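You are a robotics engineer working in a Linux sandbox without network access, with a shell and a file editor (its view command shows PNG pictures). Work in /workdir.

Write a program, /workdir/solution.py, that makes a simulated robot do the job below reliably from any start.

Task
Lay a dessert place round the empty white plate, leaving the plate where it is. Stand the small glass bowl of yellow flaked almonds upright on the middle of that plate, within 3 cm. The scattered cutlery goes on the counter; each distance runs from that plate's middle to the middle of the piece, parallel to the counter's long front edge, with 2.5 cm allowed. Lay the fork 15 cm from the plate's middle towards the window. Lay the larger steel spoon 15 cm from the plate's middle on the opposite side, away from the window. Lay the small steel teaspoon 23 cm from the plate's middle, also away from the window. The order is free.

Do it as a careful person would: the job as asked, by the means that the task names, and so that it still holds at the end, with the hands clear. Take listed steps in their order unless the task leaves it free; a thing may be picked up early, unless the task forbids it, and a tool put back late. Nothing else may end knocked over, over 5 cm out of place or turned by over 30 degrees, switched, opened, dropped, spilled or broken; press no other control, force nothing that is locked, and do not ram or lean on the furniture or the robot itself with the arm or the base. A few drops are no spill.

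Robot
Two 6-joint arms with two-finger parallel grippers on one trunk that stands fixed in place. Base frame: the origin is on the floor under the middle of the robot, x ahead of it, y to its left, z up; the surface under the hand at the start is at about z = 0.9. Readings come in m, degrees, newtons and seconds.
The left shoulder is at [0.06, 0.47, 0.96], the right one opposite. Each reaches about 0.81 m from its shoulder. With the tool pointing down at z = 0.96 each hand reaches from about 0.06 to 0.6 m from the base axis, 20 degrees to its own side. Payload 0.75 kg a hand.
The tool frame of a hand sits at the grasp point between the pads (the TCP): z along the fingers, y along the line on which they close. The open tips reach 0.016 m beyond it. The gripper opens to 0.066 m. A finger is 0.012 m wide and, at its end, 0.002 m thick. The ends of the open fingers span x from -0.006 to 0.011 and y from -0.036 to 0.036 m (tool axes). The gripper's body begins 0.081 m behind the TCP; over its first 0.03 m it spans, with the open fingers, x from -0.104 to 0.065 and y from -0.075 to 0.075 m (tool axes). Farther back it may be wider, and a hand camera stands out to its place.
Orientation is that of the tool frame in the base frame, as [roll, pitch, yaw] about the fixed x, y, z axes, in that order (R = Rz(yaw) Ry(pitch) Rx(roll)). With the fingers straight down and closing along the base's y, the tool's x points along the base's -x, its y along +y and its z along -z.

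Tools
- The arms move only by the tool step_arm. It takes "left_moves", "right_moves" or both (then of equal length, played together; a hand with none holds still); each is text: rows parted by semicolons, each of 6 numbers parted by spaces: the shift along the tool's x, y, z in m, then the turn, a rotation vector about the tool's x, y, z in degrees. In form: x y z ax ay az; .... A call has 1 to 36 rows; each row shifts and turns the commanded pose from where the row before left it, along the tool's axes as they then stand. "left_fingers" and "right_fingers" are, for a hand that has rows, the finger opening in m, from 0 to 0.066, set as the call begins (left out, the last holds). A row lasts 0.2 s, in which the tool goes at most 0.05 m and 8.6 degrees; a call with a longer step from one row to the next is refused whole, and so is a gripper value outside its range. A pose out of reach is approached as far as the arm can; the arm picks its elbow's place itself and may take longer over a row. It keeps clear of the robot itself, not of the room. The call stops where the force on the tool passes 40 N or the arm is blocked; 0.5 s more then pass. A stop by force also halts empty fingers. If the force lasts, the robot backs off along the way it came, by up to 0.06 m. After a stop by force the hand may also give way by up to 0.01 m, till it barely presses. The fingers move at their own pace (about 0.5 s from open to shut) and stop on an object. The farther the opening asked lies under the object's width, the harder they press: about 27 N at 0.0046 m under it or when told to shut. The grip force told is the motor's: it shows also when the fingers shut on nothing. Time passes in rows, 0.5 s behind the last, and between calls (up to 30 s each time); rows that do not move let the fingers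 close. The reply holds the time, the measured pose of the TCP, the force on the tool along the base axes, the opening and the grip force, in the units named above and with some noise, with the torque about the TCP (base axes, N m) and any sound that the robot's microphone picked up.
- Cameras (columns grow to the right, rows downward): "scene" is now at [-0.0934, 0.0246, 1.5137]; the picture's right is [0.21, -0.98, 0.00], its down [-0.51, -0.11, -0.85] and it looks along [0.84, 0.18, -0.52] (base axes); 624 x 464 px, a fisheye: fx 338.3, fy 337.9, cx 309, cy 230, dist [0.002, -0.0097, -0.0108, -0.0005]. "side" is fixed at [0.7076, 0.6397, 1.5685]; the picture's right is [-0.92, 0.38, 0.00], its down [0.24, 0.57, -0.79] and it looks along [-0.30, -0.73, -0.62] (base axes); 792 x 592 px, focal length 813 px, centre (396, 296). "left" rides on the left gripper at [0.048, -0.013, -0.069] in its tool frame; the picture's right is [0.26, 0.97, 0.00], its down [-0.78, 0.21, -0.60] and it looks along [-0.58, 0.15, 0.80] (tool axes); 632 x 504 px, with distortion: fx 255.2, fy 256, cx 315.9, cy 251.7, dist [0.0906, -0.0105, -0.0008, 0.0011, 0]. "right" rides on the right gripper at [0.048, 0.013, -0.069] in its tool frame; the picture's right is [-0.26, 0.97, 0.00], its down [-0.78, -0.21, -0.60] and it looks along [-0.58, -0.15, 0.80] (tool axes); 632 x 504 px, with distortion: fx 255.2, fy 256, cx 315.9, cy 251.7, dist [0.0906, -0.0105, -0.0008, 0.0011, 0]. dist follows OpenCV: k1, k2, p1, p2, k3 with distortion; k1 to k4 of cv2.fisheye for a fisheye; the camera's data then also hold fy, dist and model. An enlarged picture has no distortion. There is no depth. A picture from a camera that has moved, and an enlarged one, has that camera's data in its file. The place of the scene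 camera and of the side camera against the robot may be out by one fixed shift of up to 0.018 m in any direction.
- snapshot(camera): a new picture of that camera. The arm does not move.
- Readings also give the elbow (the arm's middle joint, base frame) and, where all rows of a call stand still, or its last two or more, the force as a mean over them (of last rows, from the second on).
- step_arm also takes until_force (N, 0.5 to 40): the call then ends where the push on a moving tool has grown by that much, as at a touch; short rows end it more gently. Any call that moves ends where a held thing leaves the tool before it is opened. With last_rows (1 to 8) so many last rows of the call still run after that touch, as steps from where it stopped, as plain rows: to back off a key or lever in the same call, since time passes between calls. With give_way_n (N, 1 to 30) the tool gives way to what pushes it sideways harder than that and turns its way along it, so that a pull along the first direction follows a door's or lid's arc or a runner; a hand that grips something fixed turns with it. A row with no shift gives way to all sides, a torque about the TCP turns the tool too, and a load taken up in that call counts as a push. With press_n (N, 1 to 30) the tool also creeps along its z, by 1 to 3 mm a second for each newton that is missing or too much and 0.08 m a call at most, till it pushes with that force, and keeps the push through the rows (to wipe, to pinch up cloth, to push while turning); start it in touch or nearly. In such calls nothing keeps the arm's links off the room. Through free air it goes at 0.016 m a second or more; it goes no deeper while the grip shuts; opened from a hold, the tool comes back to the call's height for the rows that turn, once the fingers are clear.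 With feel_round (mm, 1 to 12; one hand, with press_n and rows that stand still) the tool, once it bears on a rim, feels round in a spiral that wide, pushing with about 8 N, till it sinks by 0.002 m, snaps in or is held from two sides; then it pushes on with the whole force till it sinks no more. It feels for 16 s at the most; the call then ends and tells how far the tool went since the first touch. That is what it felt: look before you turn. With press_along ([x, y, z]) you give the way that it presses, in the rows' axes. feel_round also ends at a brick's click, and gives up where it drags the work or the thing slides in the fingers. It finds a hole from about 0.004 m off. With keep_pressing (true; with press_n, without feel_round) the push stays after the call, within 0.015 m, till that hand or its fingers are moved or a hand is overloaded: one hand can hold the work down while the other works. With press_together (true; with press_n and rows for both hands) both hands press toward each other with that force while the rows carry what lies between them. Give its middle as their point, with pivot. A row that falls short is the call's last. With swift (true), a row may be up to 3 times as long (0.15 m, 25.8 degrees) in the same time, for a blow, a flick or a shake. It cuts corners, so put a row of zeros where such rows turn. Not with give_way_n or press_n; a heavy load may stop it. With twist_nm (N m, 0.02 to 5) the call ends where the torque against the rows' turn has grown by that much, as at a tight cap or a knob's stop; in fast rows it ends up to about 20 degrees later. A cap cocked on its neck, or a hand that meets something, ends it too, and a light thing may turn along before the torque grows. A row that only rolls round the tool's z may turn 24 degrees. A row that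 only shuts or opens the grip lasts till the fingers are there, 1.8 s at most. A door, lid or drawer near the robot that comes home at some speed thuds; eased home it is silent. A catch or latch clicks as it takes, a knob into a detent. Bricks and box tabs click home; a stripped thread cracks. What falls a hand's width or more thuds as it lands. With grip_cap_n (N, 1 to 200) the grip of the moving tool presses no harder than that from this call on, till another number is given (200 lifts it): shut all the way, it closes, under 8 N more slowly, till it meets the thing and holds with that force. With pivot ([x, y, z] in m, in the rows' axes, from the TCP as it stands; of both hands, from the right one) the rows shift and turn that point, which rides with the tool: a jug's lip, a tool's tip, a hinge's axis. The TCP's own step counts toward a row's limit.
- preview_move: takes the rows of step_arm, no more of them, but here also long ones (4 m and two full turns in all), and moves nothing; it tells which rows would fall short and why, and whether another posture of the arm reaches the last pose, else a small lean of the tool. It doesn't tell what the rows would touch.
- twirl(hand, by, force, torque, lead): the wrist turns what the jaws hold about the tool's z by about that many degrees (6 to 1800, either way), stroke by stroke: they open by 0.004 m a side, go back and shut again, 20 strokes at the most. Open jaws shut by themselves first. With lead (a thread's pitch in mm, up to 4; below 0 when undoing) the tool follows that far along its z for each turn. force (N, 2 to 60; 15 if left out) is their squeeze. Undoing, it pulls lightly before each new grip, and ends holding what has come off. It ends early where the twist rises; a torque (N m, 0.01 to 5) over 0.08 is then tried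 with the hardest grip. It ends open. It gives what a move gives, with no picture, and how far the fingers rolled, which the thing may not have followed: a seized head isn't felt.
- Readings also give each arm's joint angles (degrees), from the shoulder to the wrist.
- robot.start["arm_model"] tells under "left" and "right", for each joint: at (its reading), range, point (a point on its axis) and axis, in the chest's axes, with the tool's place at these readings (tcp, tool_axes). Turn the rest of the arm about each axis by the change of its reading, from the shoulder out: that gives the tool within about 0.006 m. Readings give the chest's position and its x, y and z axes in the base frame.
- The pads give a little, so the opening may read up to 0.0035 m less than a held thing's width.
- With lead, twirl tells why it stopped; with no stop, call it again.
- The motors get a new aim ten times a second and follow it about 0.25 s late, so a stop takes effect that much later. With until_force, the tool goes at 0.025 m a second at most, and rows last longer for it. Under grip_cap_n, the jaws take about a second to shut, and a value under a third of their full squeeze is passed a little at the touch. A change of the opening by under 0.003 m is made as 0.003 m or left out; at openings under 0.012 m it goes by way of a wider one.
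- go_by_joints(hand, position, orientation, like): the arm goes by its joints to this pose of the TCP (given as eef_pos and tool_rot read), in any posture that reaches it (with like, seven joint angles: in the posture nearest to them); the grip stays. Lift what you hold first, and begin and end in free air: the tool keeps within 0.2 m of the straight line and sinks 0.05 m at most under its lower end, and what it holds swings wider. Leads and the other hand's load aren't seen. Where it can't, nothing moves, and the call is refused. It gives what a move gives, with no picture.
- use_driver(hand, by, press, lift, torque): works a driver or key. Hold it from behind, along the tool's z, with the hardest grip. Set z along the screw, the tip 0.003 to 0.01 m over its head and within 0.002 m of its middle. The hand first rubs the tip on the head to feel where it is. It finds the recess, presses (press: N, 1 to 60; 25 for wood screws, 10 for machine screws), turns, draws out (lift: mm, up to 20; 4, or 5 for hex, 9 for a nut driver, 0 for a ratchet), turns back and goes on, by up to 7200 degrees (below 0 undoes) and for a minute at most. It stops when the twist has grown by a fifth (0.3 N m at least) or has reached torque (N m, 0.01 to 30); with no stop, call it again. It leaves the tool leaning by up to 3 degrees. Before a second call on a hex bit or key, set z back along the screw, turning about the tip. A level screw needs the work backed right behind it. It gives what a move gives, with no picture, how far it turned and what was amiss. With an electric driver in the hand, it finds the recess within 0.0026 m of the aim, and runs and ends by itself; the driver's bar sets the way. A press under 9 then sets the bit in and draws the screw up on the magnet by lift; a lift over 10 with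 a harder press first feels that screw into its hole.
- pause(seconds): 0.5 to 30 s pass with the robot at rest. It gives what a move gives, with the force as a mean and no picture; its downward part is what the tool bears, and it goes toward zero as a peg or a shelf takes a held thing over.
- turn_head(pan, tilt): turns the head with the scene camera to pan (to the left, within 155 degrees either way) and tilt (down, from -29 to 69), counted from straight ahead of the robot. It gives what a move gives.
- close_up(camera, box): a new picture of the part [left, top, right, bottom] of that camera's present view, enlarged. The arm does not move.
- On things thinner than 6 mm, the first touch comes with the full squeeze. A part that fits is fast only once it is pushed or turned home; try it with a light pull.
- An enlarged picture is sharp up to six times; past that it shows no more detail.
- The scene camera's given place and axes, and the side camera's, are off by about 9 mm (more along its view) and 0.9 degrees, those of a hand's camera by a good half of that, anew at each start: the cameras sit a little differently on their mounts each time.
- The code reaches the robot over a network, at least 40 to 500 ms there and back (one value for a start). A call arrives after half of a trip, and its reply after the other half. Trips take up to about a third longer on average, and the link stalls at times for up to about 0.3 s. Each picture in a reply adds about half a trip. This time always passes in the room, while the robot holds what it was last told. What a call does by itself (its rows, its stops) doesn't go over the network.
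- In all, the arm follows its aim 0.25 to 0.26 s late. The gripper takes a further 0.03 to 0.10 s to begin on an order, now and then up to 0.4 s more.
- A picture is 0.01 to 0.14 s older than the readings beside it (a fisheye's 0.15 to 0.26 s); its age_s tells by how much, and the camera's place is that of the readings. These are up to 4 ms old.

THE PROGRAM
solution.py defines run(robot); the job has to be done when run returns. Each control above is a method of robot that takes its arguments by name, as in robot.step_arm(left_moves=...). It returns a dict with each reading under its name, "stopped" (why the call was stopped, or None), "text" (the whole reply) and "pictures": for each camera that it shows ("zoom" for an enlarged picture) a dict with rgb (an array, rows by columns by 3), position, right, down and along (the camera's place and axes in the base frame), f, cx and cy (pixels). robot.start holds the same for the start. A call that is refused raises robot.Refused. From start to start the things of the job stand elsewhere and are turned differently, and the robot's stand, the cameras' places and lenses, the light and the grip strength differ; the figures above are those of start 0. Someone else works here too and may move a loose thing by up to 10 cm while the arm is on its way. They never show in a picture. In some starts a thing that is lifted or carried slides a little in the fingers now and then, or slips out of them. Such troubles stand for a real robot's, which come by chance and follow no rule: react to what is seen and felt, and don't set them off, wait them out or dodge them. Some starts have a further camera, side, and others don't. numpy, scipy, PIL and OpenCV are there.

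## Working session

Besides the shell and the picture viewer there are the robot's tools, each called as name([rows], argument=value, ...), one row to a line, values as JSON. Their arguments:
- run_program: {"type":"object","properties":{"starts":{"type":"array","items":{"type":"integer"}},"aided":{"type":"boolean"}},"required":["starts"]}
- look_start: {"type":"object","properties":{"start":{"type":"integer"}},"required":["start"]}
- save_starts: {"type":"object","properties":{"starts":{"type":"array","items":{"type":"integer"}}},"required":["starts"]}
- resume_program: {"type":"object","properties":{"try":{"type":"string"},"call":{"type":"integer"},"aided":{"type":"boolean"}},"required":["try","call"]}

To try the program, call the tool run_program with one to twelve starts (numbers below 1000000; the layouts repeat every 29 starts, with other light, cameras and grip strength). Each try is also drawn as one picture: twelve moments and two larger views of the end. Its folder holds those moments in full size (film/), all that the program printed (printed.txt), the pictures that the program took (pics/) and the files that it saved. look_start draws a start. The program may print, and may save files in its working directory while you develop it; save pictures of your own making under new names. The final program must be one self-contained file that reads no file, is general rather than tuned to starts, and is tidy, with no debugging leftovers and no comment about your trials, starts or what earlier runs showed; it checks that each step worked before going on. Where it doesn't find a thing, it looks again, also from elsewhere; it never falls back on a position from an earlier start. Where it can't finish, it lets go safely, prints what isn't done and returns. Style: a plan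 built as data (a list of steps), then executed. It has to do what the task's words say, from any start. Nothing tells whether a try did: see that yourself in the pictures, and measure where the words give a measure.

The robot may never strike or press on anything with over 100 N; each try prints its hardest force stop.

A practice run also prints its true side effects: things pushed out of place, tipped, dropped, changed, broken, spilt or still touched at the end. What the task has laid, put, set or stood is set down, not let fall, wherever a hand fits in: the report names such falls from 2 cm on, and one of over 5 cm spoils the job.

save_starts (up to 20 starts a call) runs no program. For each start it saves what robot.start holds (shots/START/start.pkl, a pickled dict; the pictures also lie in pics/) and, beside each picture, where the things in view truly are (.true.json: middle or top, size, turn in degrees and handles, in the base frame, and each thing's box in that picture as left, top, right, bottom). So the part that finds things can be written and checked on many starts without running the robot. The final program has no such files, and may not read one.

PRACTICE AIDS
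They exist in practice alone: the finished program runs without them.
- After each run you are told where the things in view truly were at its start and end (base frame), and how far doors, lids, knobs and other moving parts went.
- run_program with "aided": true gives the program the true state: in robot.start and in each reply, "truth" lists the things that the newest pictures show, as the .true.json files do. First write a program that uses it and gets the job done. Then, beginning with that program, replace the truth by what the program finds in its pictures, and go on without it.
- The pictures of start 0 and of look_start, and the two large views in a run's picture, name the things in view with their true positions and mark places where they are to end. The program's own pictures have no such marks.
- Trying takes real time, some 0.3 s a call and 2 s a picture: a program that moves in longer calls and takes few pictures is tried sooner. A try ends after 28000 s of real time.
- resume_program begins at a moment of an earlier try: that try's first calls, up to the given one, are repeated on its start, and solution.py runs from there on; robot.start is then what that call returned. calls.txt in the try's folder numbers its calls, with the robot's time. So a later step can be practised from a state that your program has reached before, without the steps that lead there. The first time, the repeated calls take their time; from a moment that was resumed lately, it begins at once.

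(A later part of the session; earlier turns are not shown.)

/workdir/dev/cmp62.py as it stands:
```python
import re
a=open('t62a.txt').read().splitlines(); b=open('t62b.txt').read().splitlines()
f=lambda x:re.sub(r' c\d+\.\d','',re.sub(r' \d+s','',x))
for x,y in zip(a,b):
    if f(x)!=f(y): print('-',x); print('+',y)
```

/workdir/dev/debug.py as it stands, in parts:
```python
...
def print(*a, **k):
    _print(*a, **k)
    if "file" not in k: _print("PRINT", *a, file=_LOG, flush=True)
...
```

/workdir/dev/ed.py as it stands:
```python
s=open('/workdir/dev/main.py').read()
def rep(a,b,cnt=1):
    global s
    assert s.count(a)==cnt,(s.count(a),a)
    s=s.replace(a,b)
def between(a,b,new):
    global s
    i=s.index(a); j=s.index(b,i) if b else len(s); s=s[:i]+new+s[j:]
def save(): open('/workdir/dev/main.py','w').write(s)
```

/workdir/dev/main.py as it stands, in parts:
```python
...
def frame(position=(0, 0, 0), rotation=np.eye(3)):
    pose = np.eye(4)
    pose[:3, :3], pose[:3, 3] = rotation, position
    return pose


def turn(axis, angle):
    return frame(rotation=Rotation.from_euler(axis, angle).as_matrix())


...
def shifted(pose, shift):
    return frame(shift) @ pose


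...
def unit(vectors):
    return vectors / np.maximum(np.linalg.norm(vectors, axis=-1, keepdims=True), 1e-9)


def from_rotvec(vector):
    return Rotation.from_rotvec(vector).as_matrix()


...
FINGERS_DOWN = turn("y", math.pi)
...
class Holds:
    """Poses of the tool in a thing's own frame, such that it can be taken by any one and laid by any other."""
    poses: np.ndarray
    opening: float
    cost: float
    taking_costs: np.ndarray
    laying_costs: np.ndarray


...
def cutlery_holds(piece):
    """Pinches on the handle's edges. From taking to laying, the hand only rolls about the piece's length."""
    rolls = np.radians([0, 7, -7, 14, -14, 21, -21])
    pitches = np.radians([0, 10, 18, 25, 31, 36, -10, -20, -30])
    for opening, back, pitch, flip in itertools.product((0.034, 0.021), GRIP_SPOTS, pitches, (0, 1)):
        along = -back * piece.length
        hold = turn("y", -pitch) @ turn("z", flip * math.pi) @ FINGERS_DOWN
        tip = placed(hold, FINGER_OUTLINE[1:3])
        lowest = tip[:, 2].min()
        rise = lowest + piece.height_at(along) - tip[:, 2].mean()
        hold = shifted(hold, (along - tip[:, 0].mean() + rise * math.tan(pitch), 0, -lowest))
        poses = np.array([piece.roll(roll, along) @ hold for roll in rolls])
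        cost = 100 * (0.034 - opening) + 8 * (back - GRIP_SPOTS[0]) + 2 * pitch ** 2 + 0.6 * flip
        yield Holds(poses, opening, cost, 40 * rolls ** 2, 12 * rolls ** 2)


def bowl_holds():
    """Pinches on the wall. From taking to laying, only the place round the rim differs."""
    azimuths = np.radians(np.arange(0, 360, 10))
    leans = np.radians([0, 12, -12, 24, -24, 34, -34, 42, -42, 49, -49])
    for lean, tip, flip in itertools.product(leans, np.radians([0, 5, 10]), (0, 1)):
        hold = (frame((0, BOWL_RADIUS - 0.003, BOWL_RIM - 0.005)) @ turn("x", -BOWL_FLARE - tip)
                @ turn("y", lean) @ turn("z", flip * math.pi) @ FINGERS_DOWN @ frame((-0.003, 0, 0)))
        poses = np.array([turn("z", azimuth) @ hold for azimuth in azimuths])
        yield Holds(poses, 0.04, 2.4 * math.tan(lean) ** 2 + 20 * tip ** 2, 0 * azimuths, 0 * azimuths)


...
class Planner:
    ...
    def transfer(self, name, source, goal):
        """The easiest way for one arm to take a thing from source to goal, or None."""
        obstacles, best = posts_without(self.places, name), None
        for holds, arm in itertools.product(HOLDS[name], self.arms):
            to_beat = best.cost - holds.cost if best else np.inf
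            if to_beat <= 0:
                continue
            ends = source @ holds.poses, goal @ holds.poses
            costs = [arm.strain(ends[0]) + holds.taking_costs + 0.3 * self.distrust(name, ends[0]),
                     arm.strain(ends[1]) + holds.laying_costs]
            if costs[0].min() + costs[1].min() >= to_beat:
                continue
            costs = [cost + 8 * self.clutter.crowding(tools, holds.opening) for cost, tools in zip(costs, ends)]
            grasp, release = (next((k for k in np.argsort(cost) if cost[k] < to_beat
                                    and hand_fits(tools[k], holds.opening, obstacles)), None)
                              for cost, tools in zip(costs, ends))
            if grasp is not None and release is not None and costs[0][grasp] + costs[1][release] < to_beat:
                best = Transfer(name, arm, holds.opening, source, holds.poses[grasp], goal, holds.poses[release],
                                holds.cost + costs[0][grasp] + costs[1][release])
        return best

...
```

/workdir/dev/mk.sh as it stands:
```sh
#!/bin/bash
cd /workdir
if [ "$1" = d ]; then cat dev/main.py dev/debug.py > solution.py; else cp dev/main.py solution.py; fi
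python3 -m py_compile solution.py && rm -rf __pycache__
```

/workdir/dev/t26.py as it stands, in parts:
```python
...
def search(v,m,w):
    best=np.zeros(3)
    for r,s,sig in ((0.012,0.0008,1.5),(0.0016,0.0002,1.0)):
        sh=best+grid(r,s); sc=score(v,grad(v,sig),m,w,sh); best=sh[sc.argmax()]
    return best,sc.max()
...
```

run_program(starts=[97,98,99,100,101,102,103,104,105,106])

```text
start 97: the program ran to its end; ended at 538 s after 316 calls; force stops 0; side effects: teaspoon was let fall 2 cm into its place; picture: runs/029_start97/film.png
truly, at the start (base frame, m): smoked glass bowl middle [0.689, -0.209, 0.926], turned -90.0 degrees; side plate middle [0.522, 0.058, 0.91], turned -90.0 degrees; fork middle [0.292, 0.158, 0.911], turned -75.0 degrees; kitchen counter top [0.685, -0.4, 0.9], turned -90.0 degrees; spoon middle [0.291, -0.136, 0.909], turned 70.0 degrees; teaspoon middle [0.523, -0.248, 0.907], turned -30.0 degrees; whisk middle [0.575, -0.73, 0.927], turned 86.0 degrees; wooden spoon middle [0.517, -0.97, 0.908], turned 92.0 degrees
truly, at the end (base frame, m): smoked glass bowl middle [0.534, 0.067, 0.933], turned -38.0 degrees; side plate middle [0.522, 0.058, 0.91], turned -90.0 degrees; fork middle [0.522, 0.208, 0.911], turned 1.0 degrees; kitchen counter top [0.685, -0.4, 0.9], turned -90.0 degrees; spoon middle [0.524, -0.089, 0.909], turned -1.0 degrees; teaspoon middle [0.514, -0.167, 0.907], turned -2.0 degrees; top counter drawer middle [0.482, -0.4, 0.771], slid to 0.0 (shut 0.0, open 0.475); fluted glass bowl middle [0.659, -0.444, 0.928], turned -90.0 degrees
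truly, parts that move: top counter drawer slides from 0 (shut) to 475 (open) mm: 0 at the start, 0 to 0 on the way, 0 at the end; baking cupboard door turns from 0 (shut) to 108 (open) degrees: 0 at the start, 0 to 0 on the way, 0 at the end; second counter drawer slides from 0 (shut) to 475 (open) mm: 0 at the start, 0 to 0 on the way, 0 at the end
bowl: right hand, to x 0.526, y 0.058
fork: left hand, to x 0.526, y 0.208
setback: the fork is not where it was
fork: left hand, to x 0.526, y 0.208
setback: the left arm stopped: stopped in row 3 (left hand): the held thing left the tool; the commanded pose is now the measured one
fork: left hand, to x 0.526, y 0.208
spoon: right hand, to x 0.524, y -0.092
setback: the right arm stopped: stopped in row 1 (right hand): the held thing left the tool; the commanded pose is now the measured one
spoon: right hand, to x 0.524, y -0.092
teaspoon: right hand, to x 0.524, y -0.172
setback: the right arm stopped: stopped in row 1 (right hand): the held thing left the tool; the commanded pose is now the measured one
done: the place is laid

start 98: the program ran to its end; ended at 334 s after 247 calls; force stops 0; side effects: none; picture: runs/029_start98/film.png
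truly, at the start (base frame, m): smoked glass bowl middle [0.689, -0.208, 0.926], turned -90.0 degrees; side plate middle [0.517, -0.04, 0.91], turned -90.0 degrees; fork middle [0.351, 0.249, 0.911], turned -75.0 degrees; kitchen counter top [0.685, -0.4, 0.9], turned -90.0 degrees; spoon middle [0.341, -0.05, 0.909], turned 70.0 degrees; teaspoon middle [0.338, -0.315, 0.907], turned -30.0 degrees; top counter drawer middle [0.482, -0.4, 0.771], slid to 0.0 (shut 0.0, open 0.475); saffron box lid middle [0.697, -0.299, 0.93], turned -92.0 degrees
truly, at the end (base frame, m): smoked glass bowl middle [0.524, -0.033, 0.933], turned -48.0 degrees; side plate middle [0.517, -0.04, 0.91], turned -90.0 degrees; fork middle [0.519, 0.11, 0.911], turned -1.0 degrees; kitchen counter top [0.685, -0.4, 0.9], turned -90.0 degrees; spoon middle [0.516, -0.188, 0.909], turned 0.0 degrees; teaspoon middle [0.517, -0.269, 0.907], turned 1.0 degrees
truly, parts that move: top counter drawer slides from 0 (shut) to 475 (open) mm: 0 at the start, 0 to 0 on the way, 0 at the end; baking cupboard door turns from 0 (shut) to 108 (open) degrees: 0 at the start, 0 to 0 on the way, 0 at the end; second counter drawer slides from 0 (shut) to 475 (open) mm: 0 at the start, 0 to 0 on the way, 0 at the end
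bowl: right hand, to x 0.520, y -0.039
fork: left hand, to x 0.521, y 0.111
spoon: right hand, to x 0.520, y -0.189
teaspoon: right hand, to x 0.519, y -0.269
done: the place is laid

start 99: the program ran to its end; ended at 522 s after 319 calls; force stops 0; side effects: none; picture: runs/029_start99/film.png
truly, at the start (base frame, m): smoked glass bowl middle [0.689, -0.159, 0.926], turned -90.0 degrees; side plate middle [0.533, 0.248, 0.91], turned -90.0 degrees; fork middle [0.335, 0.228, 0.911], turned -75.0 degrees; kitchen counter top [0.685, -0.35, 0.9], turned -90.0 degrees; spoon middle [0.279, 0.013, 0.909], turned 70.0 degrees; teaspoon middle [0.468, -0.301, 0.907], turned -30.0 degrees; whisk middle [0.575, -0.68, 0.927], turned 86.0 degrees; wooden spoon middle [0.517, -0.92, 0.908], turned 92.0 degrees; fluted glass bowl middle [0.7, -0.525, 0.928], turned -83.0 degrees; hob heat dial middle [0.668, -0.93, 0.937], turned to 210.0 degrees (shut 210.0, open 0.0); fluted glass bowl middle [0.659, -0.394, 0.928], turned -90.0 degrees
truly, at the end (base frame, m): smoked glass bowl middle [0.53, 0.244, 0.933], turned 1.0 degrees; side plate middle [0.533, 0.248, 0.91], turned -90.0 degrees; fork middle [0.532, 0.398, 0.911], turned 0.0 degrees; kitchen counter top [0.685, -0.35, 0.9], turned -90.0 degrees; spoon middle [0.534, 0.095, 0.909], turned 1.0 degrees; teaspoon middle [0.535, 0.022, 0.907], turned 0.0 degrees
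truly, parts that move: hob heat dial turns from 210 (shut) to 0 (open) degrees: 210 at the start, 210 to 210 on the way, 210 at the end; top counter drawer slides from 0 (shut) to 475 (open) mm: 0 at the start, 0 to 0 on the way, 0 at the end; baking cupboard door turns from 0 (shut) to 108 (open) degrees: 0 at the start, 0 to 0 on the way, 0 at the end
bowl: right hand, to x 0.410, y -0.035
bowl: left hand, to x 0.534, y 0.249
fork: left hand, to x 0.534, y 0.399
spoon: left hand, to x 0.534, y 0.099
teaspoon: right hand, to x 0.534, y 0.019
done: the place is laid

start 100: the program ran to its end; ended at 464 s after 307 calls; force stops 0; side effects: none; picture: runs/029_start100/film.png
truly, at the start (base frame, m): smoked glass bowl middle [0.689, -0.259, 0.926], turned -90.0 degrees; side plate middle [0.505, 0.091, 0.91], turned -90.0 degrees; fork middle [0.304, 0.145, 0.911], turned -75.0 degrees; kitchen counter top [0.685, -0.45, 0.9], turned -90.0 degrees; spoon middle [0.362, -0.154, 0.909], turned 70.0 degrees; teaspoon middle [0.454, -0.436, 0.907], turned -30.0 degrees; whisk middle [0.575, -0.78, 0.927], turned 86.0 degrees
truly, at the end (base frame, m): smoked glass bowl middle [0.506, 0.088, 0.933], turned -110.0 degrees; side plate middle [0.505, 0.091, 0.91], turned -90.0 degrees; fork middle [0.506, 0.242, 0.911], turned -1.0 degrees; kitchen counter top [0.685, -0.45, 0.9], turned -90.0 degrees; spoon middle [0.506, -0.057, 0.909], turned -1.0 degrees; teaspoon middle [0.507, -0.138, 0.907], turned 0.0 degrees; top counter drawer middle [0.482, -0.45, 0.771], slid to 0.0 (shut 0.0, open 0.475); fluted glass bowl middle [0.658, -0.494, 0.928], turned -90.0 degrees
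truly, parts that move: top counter drawer slides from 0 (shut) to 475 (open) mm: 0 at the start, 0 to 0 on the way, 0 at the end; baking cupboard door turns from 0 (shut) to 108 (open) degrees: 0 at the start, 0 to 0 on the way, 0 at the end; second counter drawer slides from 0 (shut) to 475 (open) mm: 0 at the start, 0 to 0 on the way, 0 at the end
fork: left hand, to x 0.507, y 0.242
spoon: right hand, to x 0.506, y -0.058
bowl: right hand, to x 0.340, y -0.000
bowl: left hand, to x 0.506, y 0.092
teaspoon: right hand, to x 0.505, y -0.138
done: the place is laid

start 101: the program ran to its end; ended at 486 s after 323 calls; force stops 0; side effects: none; picture: runs/029_start101/film.png
truly, at the start (base frame, m): smoked glass bowl middle [0.689, -0.309, 0.926], turned -90.0 degrees; side plate middle [0.537, 0.09, 0.91], turned -90.0 degrees; fork middle [0.368, 0.155, 0.911], turned -75.0 degrees; kitchen counter top [0.685, -0.5, 0.9], turned -90.0 degrees; spoon middle [0.37, -0.112, 0.909], turned 70.0 degrees; teaspoon middle [0.485, -0.463, 0.907], turned -30.0 degrees; whisk middle [0.575, -0.83, 0.927], turned 86.0 degrees
truly, at the end (base frame, m): smoked glass bowl middle [0.541, 0.087, 0.933], turned -6.0 degrees; side plate middle [0.537, 0.09, 0.91], turned -90.0 degrees; fork middle [0.537, 0.237, 0.911], turned 1.0 degrees; kitchen counter top [0.685, -0.5, 0.9], turned -90.0 degrees; spoon middle [0.537, -0.054, 0.909], turned 1.0 degrees; teaspoon middle [0.54, -0.136, 0.907], turned 1.0 degrees; window handle middle [0.524, 0.678, 1.447], turned to 0.0 degrees (shut 0.0, open 90.0); top counter drawer middle [0.482, -0.5, 0.771], slid to 0.0 (shut 0.0, open 0.475)
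truly, parts that move: window handle turns from 0 (shut) to 90 (open) degrees: 0 at the start, 0 to 0 on the way, 0 at the end; top counter drawer slides from 0 (shut) to 475 (open) mm: 0 at the start, 0 to 0 on the way, 0 at the end; baking cupboard door turns from 0 (shut) to 108 (open) degrees: 0 at the start, 0 to 0 on the way, 0 at the end
fork: left hand, to x 0.539, y 0.250
bowl: right hand, to x 0.340, y 0.070
bowl: left hand, to x 0.540, y 0.100
spoon: right hand, to x 0.541, y -0.050
teaspoon: right hand, to x 0.542, y -0.130
done: the place is laid

start 102: the program ran to its end; ended at 484 s after 344 calls; force stops 0; side effects: none; picture: runs/029_start102/film.png
truly, at the start (base frame, m): smoked glass bowl middle [0.689, -0.208, 0.926], turned -90.0 degrees; side plate middle [0.549, 0.121, 0.91], turned -90.0 degrees; fork middle [0.352, 0.199, 0.911], turned -75.0 degrees; kitchen counter top [0.685, -0.4, 0.9], turned -90.0 degrees; spoon middle [0.331, -0.082, 0.909], turned 70.0 degrees; teaspoon middle [0.41, -0.334, 0.907], turned -30.0 degrees; whisk middle [0.575, -0.73, 0.927], turned 86.0 degrees; wooden spoon middle [0.517, -0.97, 0.908], turned 92.0 degrees; fluted glass bowl middle [0.7, -0.575, 0.928], turned -83.0 degrees
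truly, at the end (base frame, m): smoked glass bowl middle [0.55, 0.106, 0.933], turned -44.0 degrees; side plate middle [0.549, 0.121, 0.91], turned -90.0 degrees; fork middle [0.55, 0.271, 0.911], turned 0.0 degrees; kitchen counter top [0.685, -0.4, 0.9], turned -90.0 degrees; spoon middle [0.539, -0.025, 0.909], turned -3.0 degrees; teaspoon middle [0.552, -0.107, 0.907], turned -1.0 degrees; top counter drawer middle [0.482, -0.4, 0.771], slid to 0.0 (shut 0.0, open 0.475); fluted glass bowl middle [0.659, -0.443, 0.928], turned -90.0 degrees
truly, parts that move: top counter drawer slides from 0 (shut) to 475 (open) mm: 0 at the start, 0 to 0 on the way, 0 at the end; baking cupboard door turns from 0 (shut) to 108 (open) degrees: 0 at the start, 0 to 0 on the way, 0 at the end; second counter drawer slides from 0 (shut) to 475 (open) mm: 0 at the start, 0 to 0 on the way, 0 at the end
bowl: right hand, to x 0.410, y -0.140
bowl: left hand, to x 0.555, y 0.122
fork: left hand, to x 0.556, y 0.272
setback: the fork is not where it was
fork: left hand, to x 0.556, y 0.272
spoon: right hand, to x 0.554, y -0.028
teaspoon: right hand, to x 0.553, y -0.108
done: the place is laid

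start 103: the program ran to its end; ended at 440 s after 310 calls; force stops 0; side effects: none; picture: runs/029_start103/film.png
truly, at the start (base frame, m): smoked glass bowl middle [0.689, -0.209, 0.926], turned -90.0 degrees; side plate middle [0.522, 0.096, 0.91], turned -90.0 degrees; fork middle [0.353, 0.285, 0.911], turned -75.0 degrees; kitchen counter top [0.685, -0.4, 0.9], turned -90.0 degrees; spoon middle [0.427, -0.125, 0.909], turned 70.0 degrees; teaspoon middle [0.324, -0.311, 0.907], turned -30.0 degrees; whisk middle [0.575, -0.73, 0.927], turned 86.0 degrees
truly, at the end (base frame, m): smoked glass bowl middle [0.523, 0.097, 0.933], turned -30.0 degrees; side plate middle [0.522, 0.096, 0.91], turned -90.0 degrees; fork middle [0.522, 0.246, 0.911], turned 0.0 degrees; kitchen counter top [0.685, -0.4, 0.9], turned -90.0 degrees; spoon middle [0.524, -0.051, 0.909], turned -1.0 degrees; teaspoon middle [0.521, -0.135, 0.907], turned 0.0 degrees; top counter drawer middle [0.482, -0.4, 0.771], slid to 0.0 (shut 0.0, open 0.475); fluted glass bowl middle [0.659, -0.444, 0.928], turned -90.0 degrees
truly, parts that move: top counter drawer slides from 0 (shut) to 475 (open) mm: 0 at the start, 0 to 0 on the way, 0 at the end; baking cupboard door turns from 0 (shut) to 108 (open) degrees: 0 at the start, 0 to 0 on the way, 0 at the end; second counter drawer slides from 0 (shut) to 475 (open) mm: 0 at the start, 0 to 0 on the way, 0 at the end
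bowl: right hand, to x 0.340, y -0.000
bowl: left hand, to x 0.522, y 0.094
fork: left hand, to x 0.523, y 0.244
spoon: right hand, to x 0.522, y -0.056
teaspoon: right hand, to x 0.521, y -0.136
done: the place is laid

start 104: the program ran to its end; ended at 452 s after 317 calls; force stops 0; side effects: none; picture: runs/029_start104/film.png
truly, at the start (base frame, m): smoked glass bowl middle [0.689, -0.308, 0.926], turned -90.0 degrees; side plate middle [0.59, 0.069, 0.91], turned -90.0 degrees; fork middle [0.373, 0.028, 0.911], turned -75.0 degrees; kitchen counter top [0.685, -0.5, 0.9], turned -90.0 degrees; spoon middle [0.309, -0.185, 0.909], turned 70.0 degrees; teaspoon middle [0.394, -0.491, 0.907], turned -30.0 degrees; whisk middle [0.575, -0.83, 0.927], turned 86.0 degrees; wooden spoon middle [0.517, -1.07, 0.908], turned 92.0 degrees
truly, at the end (base frame, m): smoked glass bowl middle [0.608, 0.062, 0.933], turned -16.0 degrees; side plate middle [0.59, 0.069, 0.91], turned -90.0 degrees; fork middle [0.594, 0.217, 0.911], turned 1.0 degrees; kitchen counter top [0.685, -0.5, 0.9], turned -90.0 degrees; spoon middle [0.596, -0.079, 0.909], turned 1.0 degrees; teaspoon middle [0.592, -0.159, 0.907], turned 1.0 degrees; window handle middle [0.524, 0.679, 1.447], turned to 0.0 degrees (shut 0.0, open 90.0); top counter drawer middle [0.482, -0.5, 0.771], slid to 0.0 (shut 0.0, open 0.475)
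truly, parts that move: window handle turns from 0 (shut) to 90 (open) degrees: 0 at the start, 0 to 0 on the way, 0 at the end; top counter drawer slides from 0 (shut) to 475 (open) mm: 0 at the start, 0 to 0 on the way, 0 at the end; baking cupboard door turns from 0 (shut) to 108 (open) degrees: 0 at the start, 0 to 0 on the way, 0 at the end; second counter drawer slides from 0 (shut) to 475 (open) mm: 0 at the start, 0 to 0 on the way, 0 at the end
fork: left hand, to x 0.590, y 0.219
bowl: right hand, to x 0.410, y -0.035
bowl: left hand, to x 0.591, y 0.069
spoon: right hand, to x 0.592, y -0.081
teaspoon: right hand, to x 0.593, y -0.161
done: the place is laid

start 105: the program ran to its end; ended at 310 s after 252 calls; force stops 0; side effects: none; picture: runs/029_start105/film.png
truly, at the start (base frame, m): smoked glass bowl middle [0.689, -0.308, 0.926], turned -90.0 degrees; side plate middle [0.546, 0.047, 0.91], turned -90.0 degrees; fork middle [0.281, 0.174, 0.911], turned -75.0 degrees; kitchen counter top [0.685, -0.5, 0.9], turned -90.0 degrees; spoon middle [0.284, -0.181, 0.909], turned 70.0 degrees; teaspoon middle [0.502, -0.436, 0.907], turned -30.0 degrees; whisk middle [0.575, -0.83, 0.927], turned 86.0 degrees; wooden spoon middle [0.517, -1.07, 0.908], turned 92.0 degrees
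truly, at the end (base frame, m): smoked glass bowl middle [0.554, 0.054, 0.933], turned -18.0 degrees; side plate middle [0.546, 0.047, 0.91], turned -90.0 degrees; fork middle [0.547, 0.193, 0.911], turned 0.0 degrees; kitchen counter top [0.685, -0.5, 0.9], turned -90.0 degrees; spoon middle [0.55, -0.101, 0.909], turned -1.0 degrees; teaspoon middle [0.547, -0.181, 0.907], turned 0.0 degrees; window handle middle [0.524, 0.679, 1.447], turned to 0.0 degrees (shut 0.0, open 90.0); top counter drawer middle [0.482, -0.5, 0.771], slid to 0.0 (shut 0.0, open 0.475)
truly, parts that move: window handle turns from 0 (shut) to 90 (open) degrees: 0 at the start, 0 to 0 on the way, 0 at the end; top counter drawer slides from 0 (shut) to 475 (open) mm: 0 at the start, 0 to 0 on the way, 0 at the end; baking cupboard door turns from 0 (shut) to 108 (open) degrees: 0 at the start, 0 to 0 on the way, 0 at the end
fork: left hand, to x 0.550, y 0.196
spoon: right hand, to x 0.552, y -0.104
teaspoon: right hand, to x 0.553, y -0.184
bowl: right hand, to x 0.551, y 0.046
done: the place is laid

start 106: the program ran to its end; ended at 417 s after 331 calls; force stops 0; side effects: none; picture: runs/029_start106/film.png
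truly, at the start (base frame, m): smoked glass bowl middle [0.689, -0.259, 0.926], turned -90.0 degrees; side plate middle [0.574, 0.07, 0.91], turned -90.0 degrees; fork middle [0.316, 0.023, 0.911], turned -75.0 degrees; kitchen counter top [0.685, -0.45, 0.9], turned -90.0 degrees; spoon middle [0.288, -0.21, 0.909], turned 70.0 degrees; teaspoon middle [0.489, -0.35, 0.907], turned -30.0 degrees; saffron box lid middle [0.697, -0.349, 0.93], turned -92.0 degrees; saffron box middle [0.696, -0.348, 0.925], turned -92.0 degrees; top counter drawer middle [0.482, -0.45, 0.771], slid to 0.0 (shut 0.0, open 0.475); fluted glass bowl middle [0.658, -0.494, 0.928], turned -90.0 degrees; grape middle [0.728, -0.312, 0.927], turned -90.0 degrees; grape middle [0.735, -0.334, 0.933], turned -90.0 degrees; grape middle [0.731, -0.331, 0.914], turned -90.0 degrees; grape middle [0.725, -0.365, 0.914], turned -90.0 degrees; apple middle [0.73, -0.403, 0.944], turned -90.0 degrees; grape middle [0.746, -0.301, 0.929], turned -90.0 degrees
truly, at the end (base frame, m): smoked glass bowl middle [0.581, 0.062, 0.933], turned 28.0 degrees; side plate middle [0.574, 0.07, 0.91], turned -90.0 degrees; fork middle [0.576, 0.218, 0.911], turned -1.0 degrees; kitchen counter top [0.685, -0.45, 0.9], turned -90.0 degrees; spoon middle [0.576, -0.079, 0.909], turned 0.0 degrees; teaspoon middle [0.573, -0.157, 0.907], turned 1.0 degrees; top counter drawer middle [0.482, -0.45, 0.771], slid to 0.0 (shut 0.0, open 0.475); fluted glass bowl middle [0.658, -0.494, 0.928], turned -90.0 degrees
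truly, parts that move: top counter drawer slides from 0 (shut) to 475 (open) mm: 0 at the start, 0 to 0 on the way, 0 at the end; baking cupboard door turns from 0 (shut) to 108 (open) degrees: 0 at the start, 0 to 0 on the way, 0 at the end; second counter drawer slides from 0 (shut) to 475 (open) mm: 0 at the start, 0 to 0 on the way, 0 at the end
bowl: right hand, to x 0.410, y 0.140
bowl: left hand, to x 0.580, y 0.070
fork: left hand, to x 0.581, y 0.220
spoon: right hand, to x 0.580, y -0.080
teaspoon: right hand, to x 0.579, y -0.160
done: the place is laid
```

```bash
cd /workdir/dev; cat > t63.py <<'E'
import sys,glob,re,numpy as np,math,main as M
rows=[]
num=lambda s:np.array(s.split(),float)
def pose(l):
    m=re.search(r'true \[([^]]*)\] rot \[([^]]*)\]',l)
    return M.frame(num(m[1])/1000,M.from_rotvec(np.radians(num(m[2])))@M.FINGERS_DOWN[:3,:3])
for d in sorted(glob.glob('../runs/0[12]*_start*')):
    n=int(d.split('/')[-1][:3])
    if n<17 or n==25: continue
    try: L=open(d+'/log.txt').read().splitlines()
    except: continue
    cur=None
    for i,l in enumerate(L):
        if l.startswith('SURVEY'):
            S=eval(l[7:])
            if cur and 'put' in cur and 'bowl' in S and 'bad' not in cur:
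                g,p=cur['grip'],cur['put']; b0=cur['b0']; b1=np.array(S['bowl'][:3])/1000
                def rt(T,b):
                    y=T[:3,1]*np.sign((b-T[:3,3])@(T[:3,1]*[1,1,0])); r=M.unit(y*[1,1,0]); t=np.cross(M.UP,r)
                    if t@T[:3,2]<0: t=-t
                    o=(b-T[:3,3])*1000
                    return o@r,o@t,-o[2],math.degrees(math.asin(t@T[:3,2])),math.degrees(math.asin(y[2]))
                e=(b1-cur['goal'])*1000
                rows.append([n,int(d.split('start')[1]),b1[2]>0.903,*rt(g,b0),*rt(p,b1),np.hypot(*e[:2]),cur['w'],cur['failed']])
            cur=None
        m=re.match(r'PRINT bowl: (\w+) hand, to x (\S+), y (\S+)',l)
        if m: cur={'goal':np.array([float(m[2]),float(m[3]),0]),'b0':np.array(S['bowl'][:3])/1000,'failed':0}
        elif l.startswith('PRINT') and cur and 'setback' in l: cur['bad']=1
        elif l.startswith('PRINT'): cur=None
        if cur:
            if 'NEAR bowl (array' in l: cur['b0']=cur['b0']+np.array(eval(re.search(r'array\((\[.*?\])',l)[1]))/1000
            if ' grip<take' in l: cur['grip']=pose(l); cur['w']=float(re.search(r' w([\d.]+) ',l)[1])
            if 'sink_to_touch<put<' in l: cur['put']=pose(l)
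            if 'LOOK' in l and ' put<' in l and 'FAILED' in l: cur['failed']=1
A=np.array(rows,float); np.save('t63.npy',A)
np.set_printoptions(precision=1,suppress=True,linewidth=200)
print('n',len(A),'cols: run start onplate | grip r t h lean tilt | put r t h lean tilt | err w failed')
for lo,hi in ((-1,6),(6,18),(18,28),(28,37),(37,60)):
    for tl,th in ((0,18.5),(18.5,23.5),(23.5,40)):
        s=A[(A[:,6]>=lo)&(A[:,6]<hi)&(A[:,7]>=tl)&(A[:,7]<th)]
        if len(s): print((lo,hi),(tl,th),len(s),'grip',s[:,3:8].mean(0),'put',s[:,8:13].mean(0),'sd',s[:,8:10].std(0),'err %.1f max %.1f'%(s[:,13].mean(),s[:,13].max()))
print(A[np.argsort(-A[:,13])[:14]])
E
python t63.py
```

```text
n 139 cols: run start onplate | grip r t h lean tilt | put r t h lean tilt | err w failed
(-1, 6) (0, 18.5) 31 grip [49.2  0.7 44.9  0.3 16.1] put [52.4 -3.5 43.7  0.6 16.6] sd [3.4 3.6] err 3.5 max 6.7
(-1, 6) (18.5, 23.5) 15 grip [49.8  0.5 43.7  0.2 20.9] put [57.8 -1.3 42.8  1.2 21.7] sd [3.1 4.3] err 7.8 max 13.0
(6, 18) (0, 18.5) 5 grip [47.2 -7.2 45.1 11.9 16.1] put [52.3 -0.9 41.9 12.4 16.5] sd [2.  1.5] err 3.9 max 5.1
(6, 18) (18.5, 23.5) 17 grip [50.2 -4.8 45.8 12.1 21.1] put [58.4 -1.7 43.1 13.4 21.8] sd [2.8 3.9] err 9.3 max 16.0
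(18, 28) (18.5, 23.5) 31 grip [50.3 -5.2 47.3 24.2 21. ] put [59.1  0.6 43.3 25.9 21.9] sd [2.6 2.7] err 9.8 max 16.6
(18, 28) (23.5, 40) 1 grip [49.9  1.6 44.7 24.1 26.1] put [63.4  6.3 37.7 24.3 26.3] sd [0. 0.] err 13.4 max 13.4
(28, 37) (0, 18.5) 3 grip [51.6 -4.4 48.  34.2 16. ] put [56.   2.5 48.8 35.2 16.1] sd [1.1 2.4] err 9.7 max 11.7
(28, 37) (18.5, 23.5) 8 grip [50.3 -4.  47.4 34.1 20.9] put [59.9  4.5 44.2 37.4 22.4] sd [3.1 1.7] err 12.9 max 17.2
(28, 37) (23.5, 40) 24 grip [51.4 -4.1 46.5 34.  25.8] put [62.1  3.4 41.2 36.2 27.2] sd [2.7 2.9] err 13.5 max 17.1
(37, 60) (23.5, 40) 4 grip [53.5 -4.  45.7 41.7 25.7] put [59.6  2.3 40.6 45.6 27.4] sd [0.6 2.6] err 9.3 max 13.5
[[ 20.   70.    0.   51.5  -4.7  47.8  34.   20.9  63.9   6.8  46.3  37.2  21.4  17.2   4.    0. ]
 [ 20.   60.    0.   51.4  -3.6  46.5  34.1  26.2  67.2   1.   43.   35.   26.3  17.1   3.7   0. ]
 [ 29.  104.    1.   50.5 -11.1  47.8  24.2  21.   65.9   3.6  41.9  28.4  24.8  16.6   3.3   0. ]
 [ 20.   72.    0.   52.5  -4.8  45.4  33.6  25.8  63.2   6.1  43.8  35.6  27.5  16.4   3.1   0. ]
 [ 29.  101.    0.   50.7  -7.2  47.7  12.2  21.7  51.    7.4  42.1  13.2  21.8  16.    2.7   1. ]
 [ 28.   73.    0.   50.2  -6.2  47.   24.   21.   60.9   5.3  42.7  28.2  23.8  15.8   3.2   0. ]
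 [ 29.  106.    0.   51.3  -5.   46.   34.3  25.9  64.9   2.6  41.4  37.9  28.6  15.8   3.4   0. ]
 [ 20.   71.    1.   50.6  -3.5  46.4  34.3  26.2  64.7   2.9  39.8  34.9  27.3  15.7   3.5   0. ]
 [ 22.   85.    1.   52.2  -2.6  47.8  33.7  25.8  62.6   9.6  41.5  33.8  25.3  15.7   3.8   1. ]
 [ 29.  102.    1.   41.8  -3.3  46.9  33.6  26.1  67.1  -0.9  41.2  36.   27.6  15.    3.2   0. ]
 [ 26.   90.    0.   51.7  -5.1  45.7  33.5  25.6  63.2   4.8  41.   37.8  28.1  15.    3.1   0. ]
 [ 28.   94.    1.   52.9  -4.7  46.7  34.4  25.8  60.    8.9  40.2  36.1  26.6  14.4   4.2   0. ]
 [ 27.   89.    0.   52.1  -4.2  47.5  34.   25.9  61.8   7.7  42.2  40.   30.8  14.4   3.7   0. ]
 [ 29.   97.    1.   51.1  -4.7  46.   33.9  26.2  62.5   4.7  39.2  34.5  26.6  14.1   4.5   1. ]]
```

```bash
cd /workdir/dev; cp main.py main_029.py; python - <<'E'
from ed import *
rep('''    poses: np.ndarray
    opening: float
    cost: float
    taking_costs''','''    taking: np.ndarray
    laying: np.ndarray
    opening: float
    cost: float
    taking_costs''')
rep('''"""Poses of the tool in a thing's own frame, such that it can be taken by any one and laid by any other."""''',
    '''"""Poses of the tool in a thing's own frame: taken by any of the first, it can be laid by any of the second."""''')
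rep("yield Holds(poses, opening, cost,","yield Holds(poses, poses, opening, cost,")
rep('''        poses = np.array([turn("z", azimuth) @ hold for azimuth in azimuths])
        yield Holds(poses, 0.04,''','''        # The pinch swings the bowl till its wall lies flat on the pads, so its foot lands farther from the hand.
        swung = shifted(hold, (0.014 * math.sin(lean), 0.06 * tip, 0))
        yield Holds(round_the_rim @ hold, round_the_rim @ swung, 0.04,''')
rep('''    azimuths = np.radians(np.arange(0, 360, 10))
''','''    round_the_rim = np.array([turn("z", azimuth) for azimuth in np.radians(np.arange(0, 360, 10))])
''')
rep('''        yield Holds(round_the_rim @ hold, round_the_rim @ swung, 0.04, 2.4 * math.tan(lean) ** 2 + 20 * tip ** 2, 0 * azimuths, 0 * azimuths)''',
'''        yield Holds(round_the_rim @ hold, round_the_rim @ swung, 0.04, 2.4 * math.tan(lean) ** 2 + 20 * tip ** 2)''')
rep('''    taking_costs: np.ndarray
    laying_costs: np.ndarray''','''    taking_costs: np.ndarray | float = 0.0
    laying_costs: np.ndarray | float = 0.0''')
rep("ends = source @ holds.poses, goal @ holds.poses","ends = source @ holds.taking, goal @ holds.laying")
rep("source, holds.poses[grasp], goal, holds.poses[release],","source, holds.taking[grasp], goal, holds.laying[release],")
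save()
E
diff main_029.py main.py; cp t62b.txt t62a.txt; OMP_NUM_THREADS=1 python t62.py main > t62b.txt; python cmp62.py | sed 's/| \(for\|spo\|tea\)[^|]*//g'
```

```text
798,799c798,800
<     """Poses of the tool in a thing's own frame, such that it can be taken by any one and laid by any other."""
<     poses: np.ndarray
---
>     """Poses of the tool in a thing's own frame: taken by any of the first, it can be laid by any of the second."""
>     taking: np.ndarray
>     laying: np.ndarray
802,803c803,804
<     taking_costs: np.ndarray
<     laying_costs: np.ndarray
---
>     taking_costs: np.ndarray | float = 0.0
>     laying_costs: np.ndarray | float = 0.0
832c833
<         yield Holds(poses, opening, cost, 40 * rolls ** 2, 12 * rolls ** 2)
---
>         yield Holds(poses, poses, opening, cost, 40 * rolls ** 2, 12 * rolls ** 2)
837c838
<     azimuths = np.radians(np.arange(0, 360, 10))
---
>     round_the_rim = np.array([turn("z", azimuth) for azimuth in np.radians(np.arange(0, 360, 10))])
842,843c843,845
<         poses = np.array([turn("z", azimuth) @ hold for azimuth in azimuths])
<         yield Holds(poses, 0.04, 2.4 * math.tan(lean) ** 2 + 20 * tip ** 2, 0 * azimuths, 0 * azimuths)
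---
>         # The pinch swings the bowl till its wall lies flat on the pads, so its foot lands farther from the hand.
>         swung = shifted(hold, (0.014 * math.sin(lean), 0.06 * tip, 0))
>         yield Holds(round_the_rim @ hold, round_the_rim @ swung, 0.04, 2.4 * math.tan(lean) ** 2 + 20 * tip ** 2)
960c962
<             ends = source @ holds.poses, goal @ holds.poses
---
>             ends = source @ holds.taking, goal @ holds.laying
970c972
<                 best = Transfer(name, arm, holds.opening, source, holds.poses[grasp], goal, holds.poses[release],
---
>                 best = Transfer(name, arm, holds.opening, source, holds.taking[grasp], goal, holds.laying[release],
- L10 6s for/l tilt0 sl195,59 bend70 c0.0 | bow/r tilt31 sl44,76 bend47 c1.0 | bow/l tilt16 sl98,52 bend76 c0.1 
+ L10 7s bow/r tilt35 sl60,45 bend50 c1.9 
- L11 0s bow/r tilt31 sl44,65 bend58 c0.9 
+ L11 0s bow/r tilt31 sl44,53 bend59 c0.9 
- L12 11s bow/r tilt39 sl42,158 bend34 c1.6 | bow/l tilt16 sl55,64 bend76 c0.1 
+ L12 12s bow/r tilt39 sl42,166 bend33 c1.6 | bow/l tilt16 sl55,64 bend76 c0.1 
- L13 8s for/l tilt0 sl177,89 bend71 c0.0 | bow/r tilt48 sl91,44 bend30 c2.8 
+ L13 7s bow/r tilt42 sl68,45 bend44 c1.9 
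- L14 8s for/l tilt0 sl145,61 bend74 c0.0 | bow/r tilt24 sl49,53 bend59 c0.4 | bow/l tilt16 sl98,53 bend77 c0.1 
+ L14 11s for/l tilt0 sl145,61 bend74 c0.0 | bow/r tilt24 sl49,57 bend58 c0.4 | bow/l tilt16 sl98,53 bend77 c0.1 
- L15 1s bow/r tilt31 sl42,208 bend40 c1.1 | bow/l tilt42 sl49,110 bend37 c1.8 
+ L15 1s bow/r tilt31 sl42,215 bend40 c1.1 | bow/l tilt42 sl49,137 bend33 c1.8 
- L16 0s bow/r tilt31 sl42,138 bend44 c1.1 | bow/l tilt16 sl54,54 bend79 c0.0 
+ L16 3s for/l tilt0 sl233,75 bend68 c0.1 | bow/r tilt48 sl65,48 bend36 c2.7
- L17 1s for/l tilt18 sl104,58 bend61 c0.2 | bow/r tilt24 sl52,62 bend65 c0.4 | bow/l tilt31 sl59,49 bend58 c0.7 
+ L17 2s for/l tilt18 sl104,58 bend61 c0.2 | bow/r tilt24 sl52,66 bend65 c0.4 | bow/l tilt31 sl66,54 bend54 c0.7 
- L18 2s for/l tilt10 sl240,60 bend58 c0.1 | bow/r tilt42 sl67,40 bend46 c2.3
+ L18 0s bow/r tilt42 sl67,52 bend45 c1.8 
- L19 1s bow/r tilt35 sl62,48 bend50 c1.2 | bow/l tilt24 sl186,51 bend57 c0.4 
+ L19 1s bow/r tilt31 sl52,45 bend56 c0.9 | bow/l tilt21 sl147,51 bend68 c0.3 
- L20 0s bow/r tilt31 sl51,51 bend58 c0.7 
+ L20 0s bow/r tilt31 sl51,54 bend57 c0.7 
- L21 10s for/l tilt10 sl212,72 bend59 c0.1 | bow/r tilt42 sl60,42 bend43 c2.9 
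+ L21 13s for/l tilt10 sl212,72 bend59 c0.1 | bow/r tilt35 sl59,40 bend54 c2.1 
- L22 0s bow/r tilt31 sl44,54 bend59 c0.9 
+ L22 0s bow/r tilt31 sl44,60 bend59 c0.9 
- L23 1s for/l tilt0 sl216,55 bend69 c0.0 | bow/r tilt24 sl45,53 bend57 c0.5 | bow/l tilt16 sl98,53 bend77 c0.1 
+ L23 1s for/l tilt0 sl216,55 bend69 c0.0 | bow/r tilt24 sl45,57 bend57 c0.5 | bow/l tilt16 sl98,53 bend77 c0.1 
- L24 0s bow/r tilt24 sl52,51 bend63 c0.5 
+ L24 0s bow/r tilt24 sl52,53 bend63 c0.4 
- L25 11s bow/r tilt24 sl50,54 bend61 c0.4 | bow/l tilt24 sl67,49 bend67 c0.4 
+ L25 14s bow/r tilt24 sl50,57 bend60 c0.4 | bow/l tilt24 sl67,50 bend67 c0.4 
- L26 0s bow/r tilt24 sl54,58 bend65 c0.4 
+ L26 0s bow/r tilt24 sl49,55 bend64 c0.4 
- L27 9s for/l tilt10 sl236,75 bend58 c0.1 | bow/r tilt42 sl59,40 bend43 c2.4 
+ L27 7s bow/r tilt42 sl59,51 bend43 c1.8 
- L28 0s bow/r tilt24 sl43,98 bend56 c0.7 | bow/l tilt16 sl54,54 bend75 c0.1 
+ L28 1s bow/r tilt24 sl43,102 bend55 c0.7 | bow/l tilt16 sl54,54 bend75 c0.1 
- L0 1s bow/r tilt31 sl44,195 bend45 c0.9 | bow/l tilt24 sl51,55 bend66 c0.4 
+ L0 2s for/l tilt0 sl230,58 bend68 c0.0 | bow/r tilt31 sl44,119 bend52 c0.9 | bow/l tilt16 sl59,52 bend77 c0.1 
- L1 10s for/l tilt0 sl195,48 bend70 c0.1 | bow/r tilt31 sl41,78 bend48 c1.1 | bow/l tilt16 sl55,54 bend76 c0.1 
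+ L1 12s for/l tilt0 sl195,48 bend70 c0.1 | bow/r tilt31 sl41,83 bend48 c1.1 | bow/l tilt16 sl55,54 bend76 c0.1 
- L2 0s bow/r tilt42 sl48,175 bend29 c1.8 | bow/l tilt31 sl136,50 bend49 c0.7 
+ L2 1s for/l tilt18 sl202,60 bend54 c0.3 | bow/r tilt42 sl48,158 bend30 c1.8 | bow/l tilt31 sl89,50 bend57 c0.7 
- L3 16s for/l tilt0 sl231,97 bend68 c0.1 | bow/r tilt48 sl45,61 bend29 c2.8 | bow/l tilt16 sl125,60 bend80 c0.0
+ L3 21s for/l tilt0 sl231,97 bend68 c0.1 | bow/r tilt48 sl45,72 bend28 c2.8 | bow/l tilt16 sl125,60 bend80 c0.0
- L4 14s bow/r tilt24 sl44,84 bend59 c0.6 | bow/l tilt20 sl52,57 bend70 c0.2 
+ L4 18s bow/r tilt24 sl44,88 bend58 c0.6 | bow/l tilt20 sl52,50 bend71 c0.2 
- L5 0s bow/r tilt31 sl45,199 bend43 c0.8 | bow/l tilt16 sl53,65 bend78 c0.1 
+ L5 1s for/l tilt0 sl163,102 bend72 c0.0 | bow/r tilt31 sl45,142 bend49 c0.8 | bow/l tilt16 sl54,65 bend80 c0.0 
- L6 1s bow/r tilt21 sl48,69 bend70 c0.4 | bow/l tilt31 sl52,50 bend56 c0.7 
+ L6 4s for/l tilt18 sl275,68 bend49 c0.3 | bow/r tilt42 sl68,42 bend46 c2.1
- L7 0s bow/r tilt42 sl65,49 bend46 c1.8 
+ L7 0s bow/r tilt35 sl51,44 bend55 c1.4 
- L8 0s bow/r tilt35 sl50,112 bend49 c1.2 | bow/l tilt21 sl54,51 bend71 c0.3 
+ L8 1s bow/r tilt35 sl50,119 bend49 c1.2 | bow/l tilt21 sl54,55 bend70 c0.3 
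- L9 1s for/l tilt10 sl108,61 bend69 c0.1 | bow/r tilt21 sl48,64 bend67 c0.3 | bow/l tilt21 sl58,51 bend70 c0.3 
+ L9 1s for/l tilt10 sl108,61 bend69 c0.1 | bow/r tilt21 sl48,65 bend66 c0.3 | bow/l tilt21 sl57,50 bend71 c0.3 
```

```bash
cd /workdir; dev/mk.sh d
```

```text
(no output)
```

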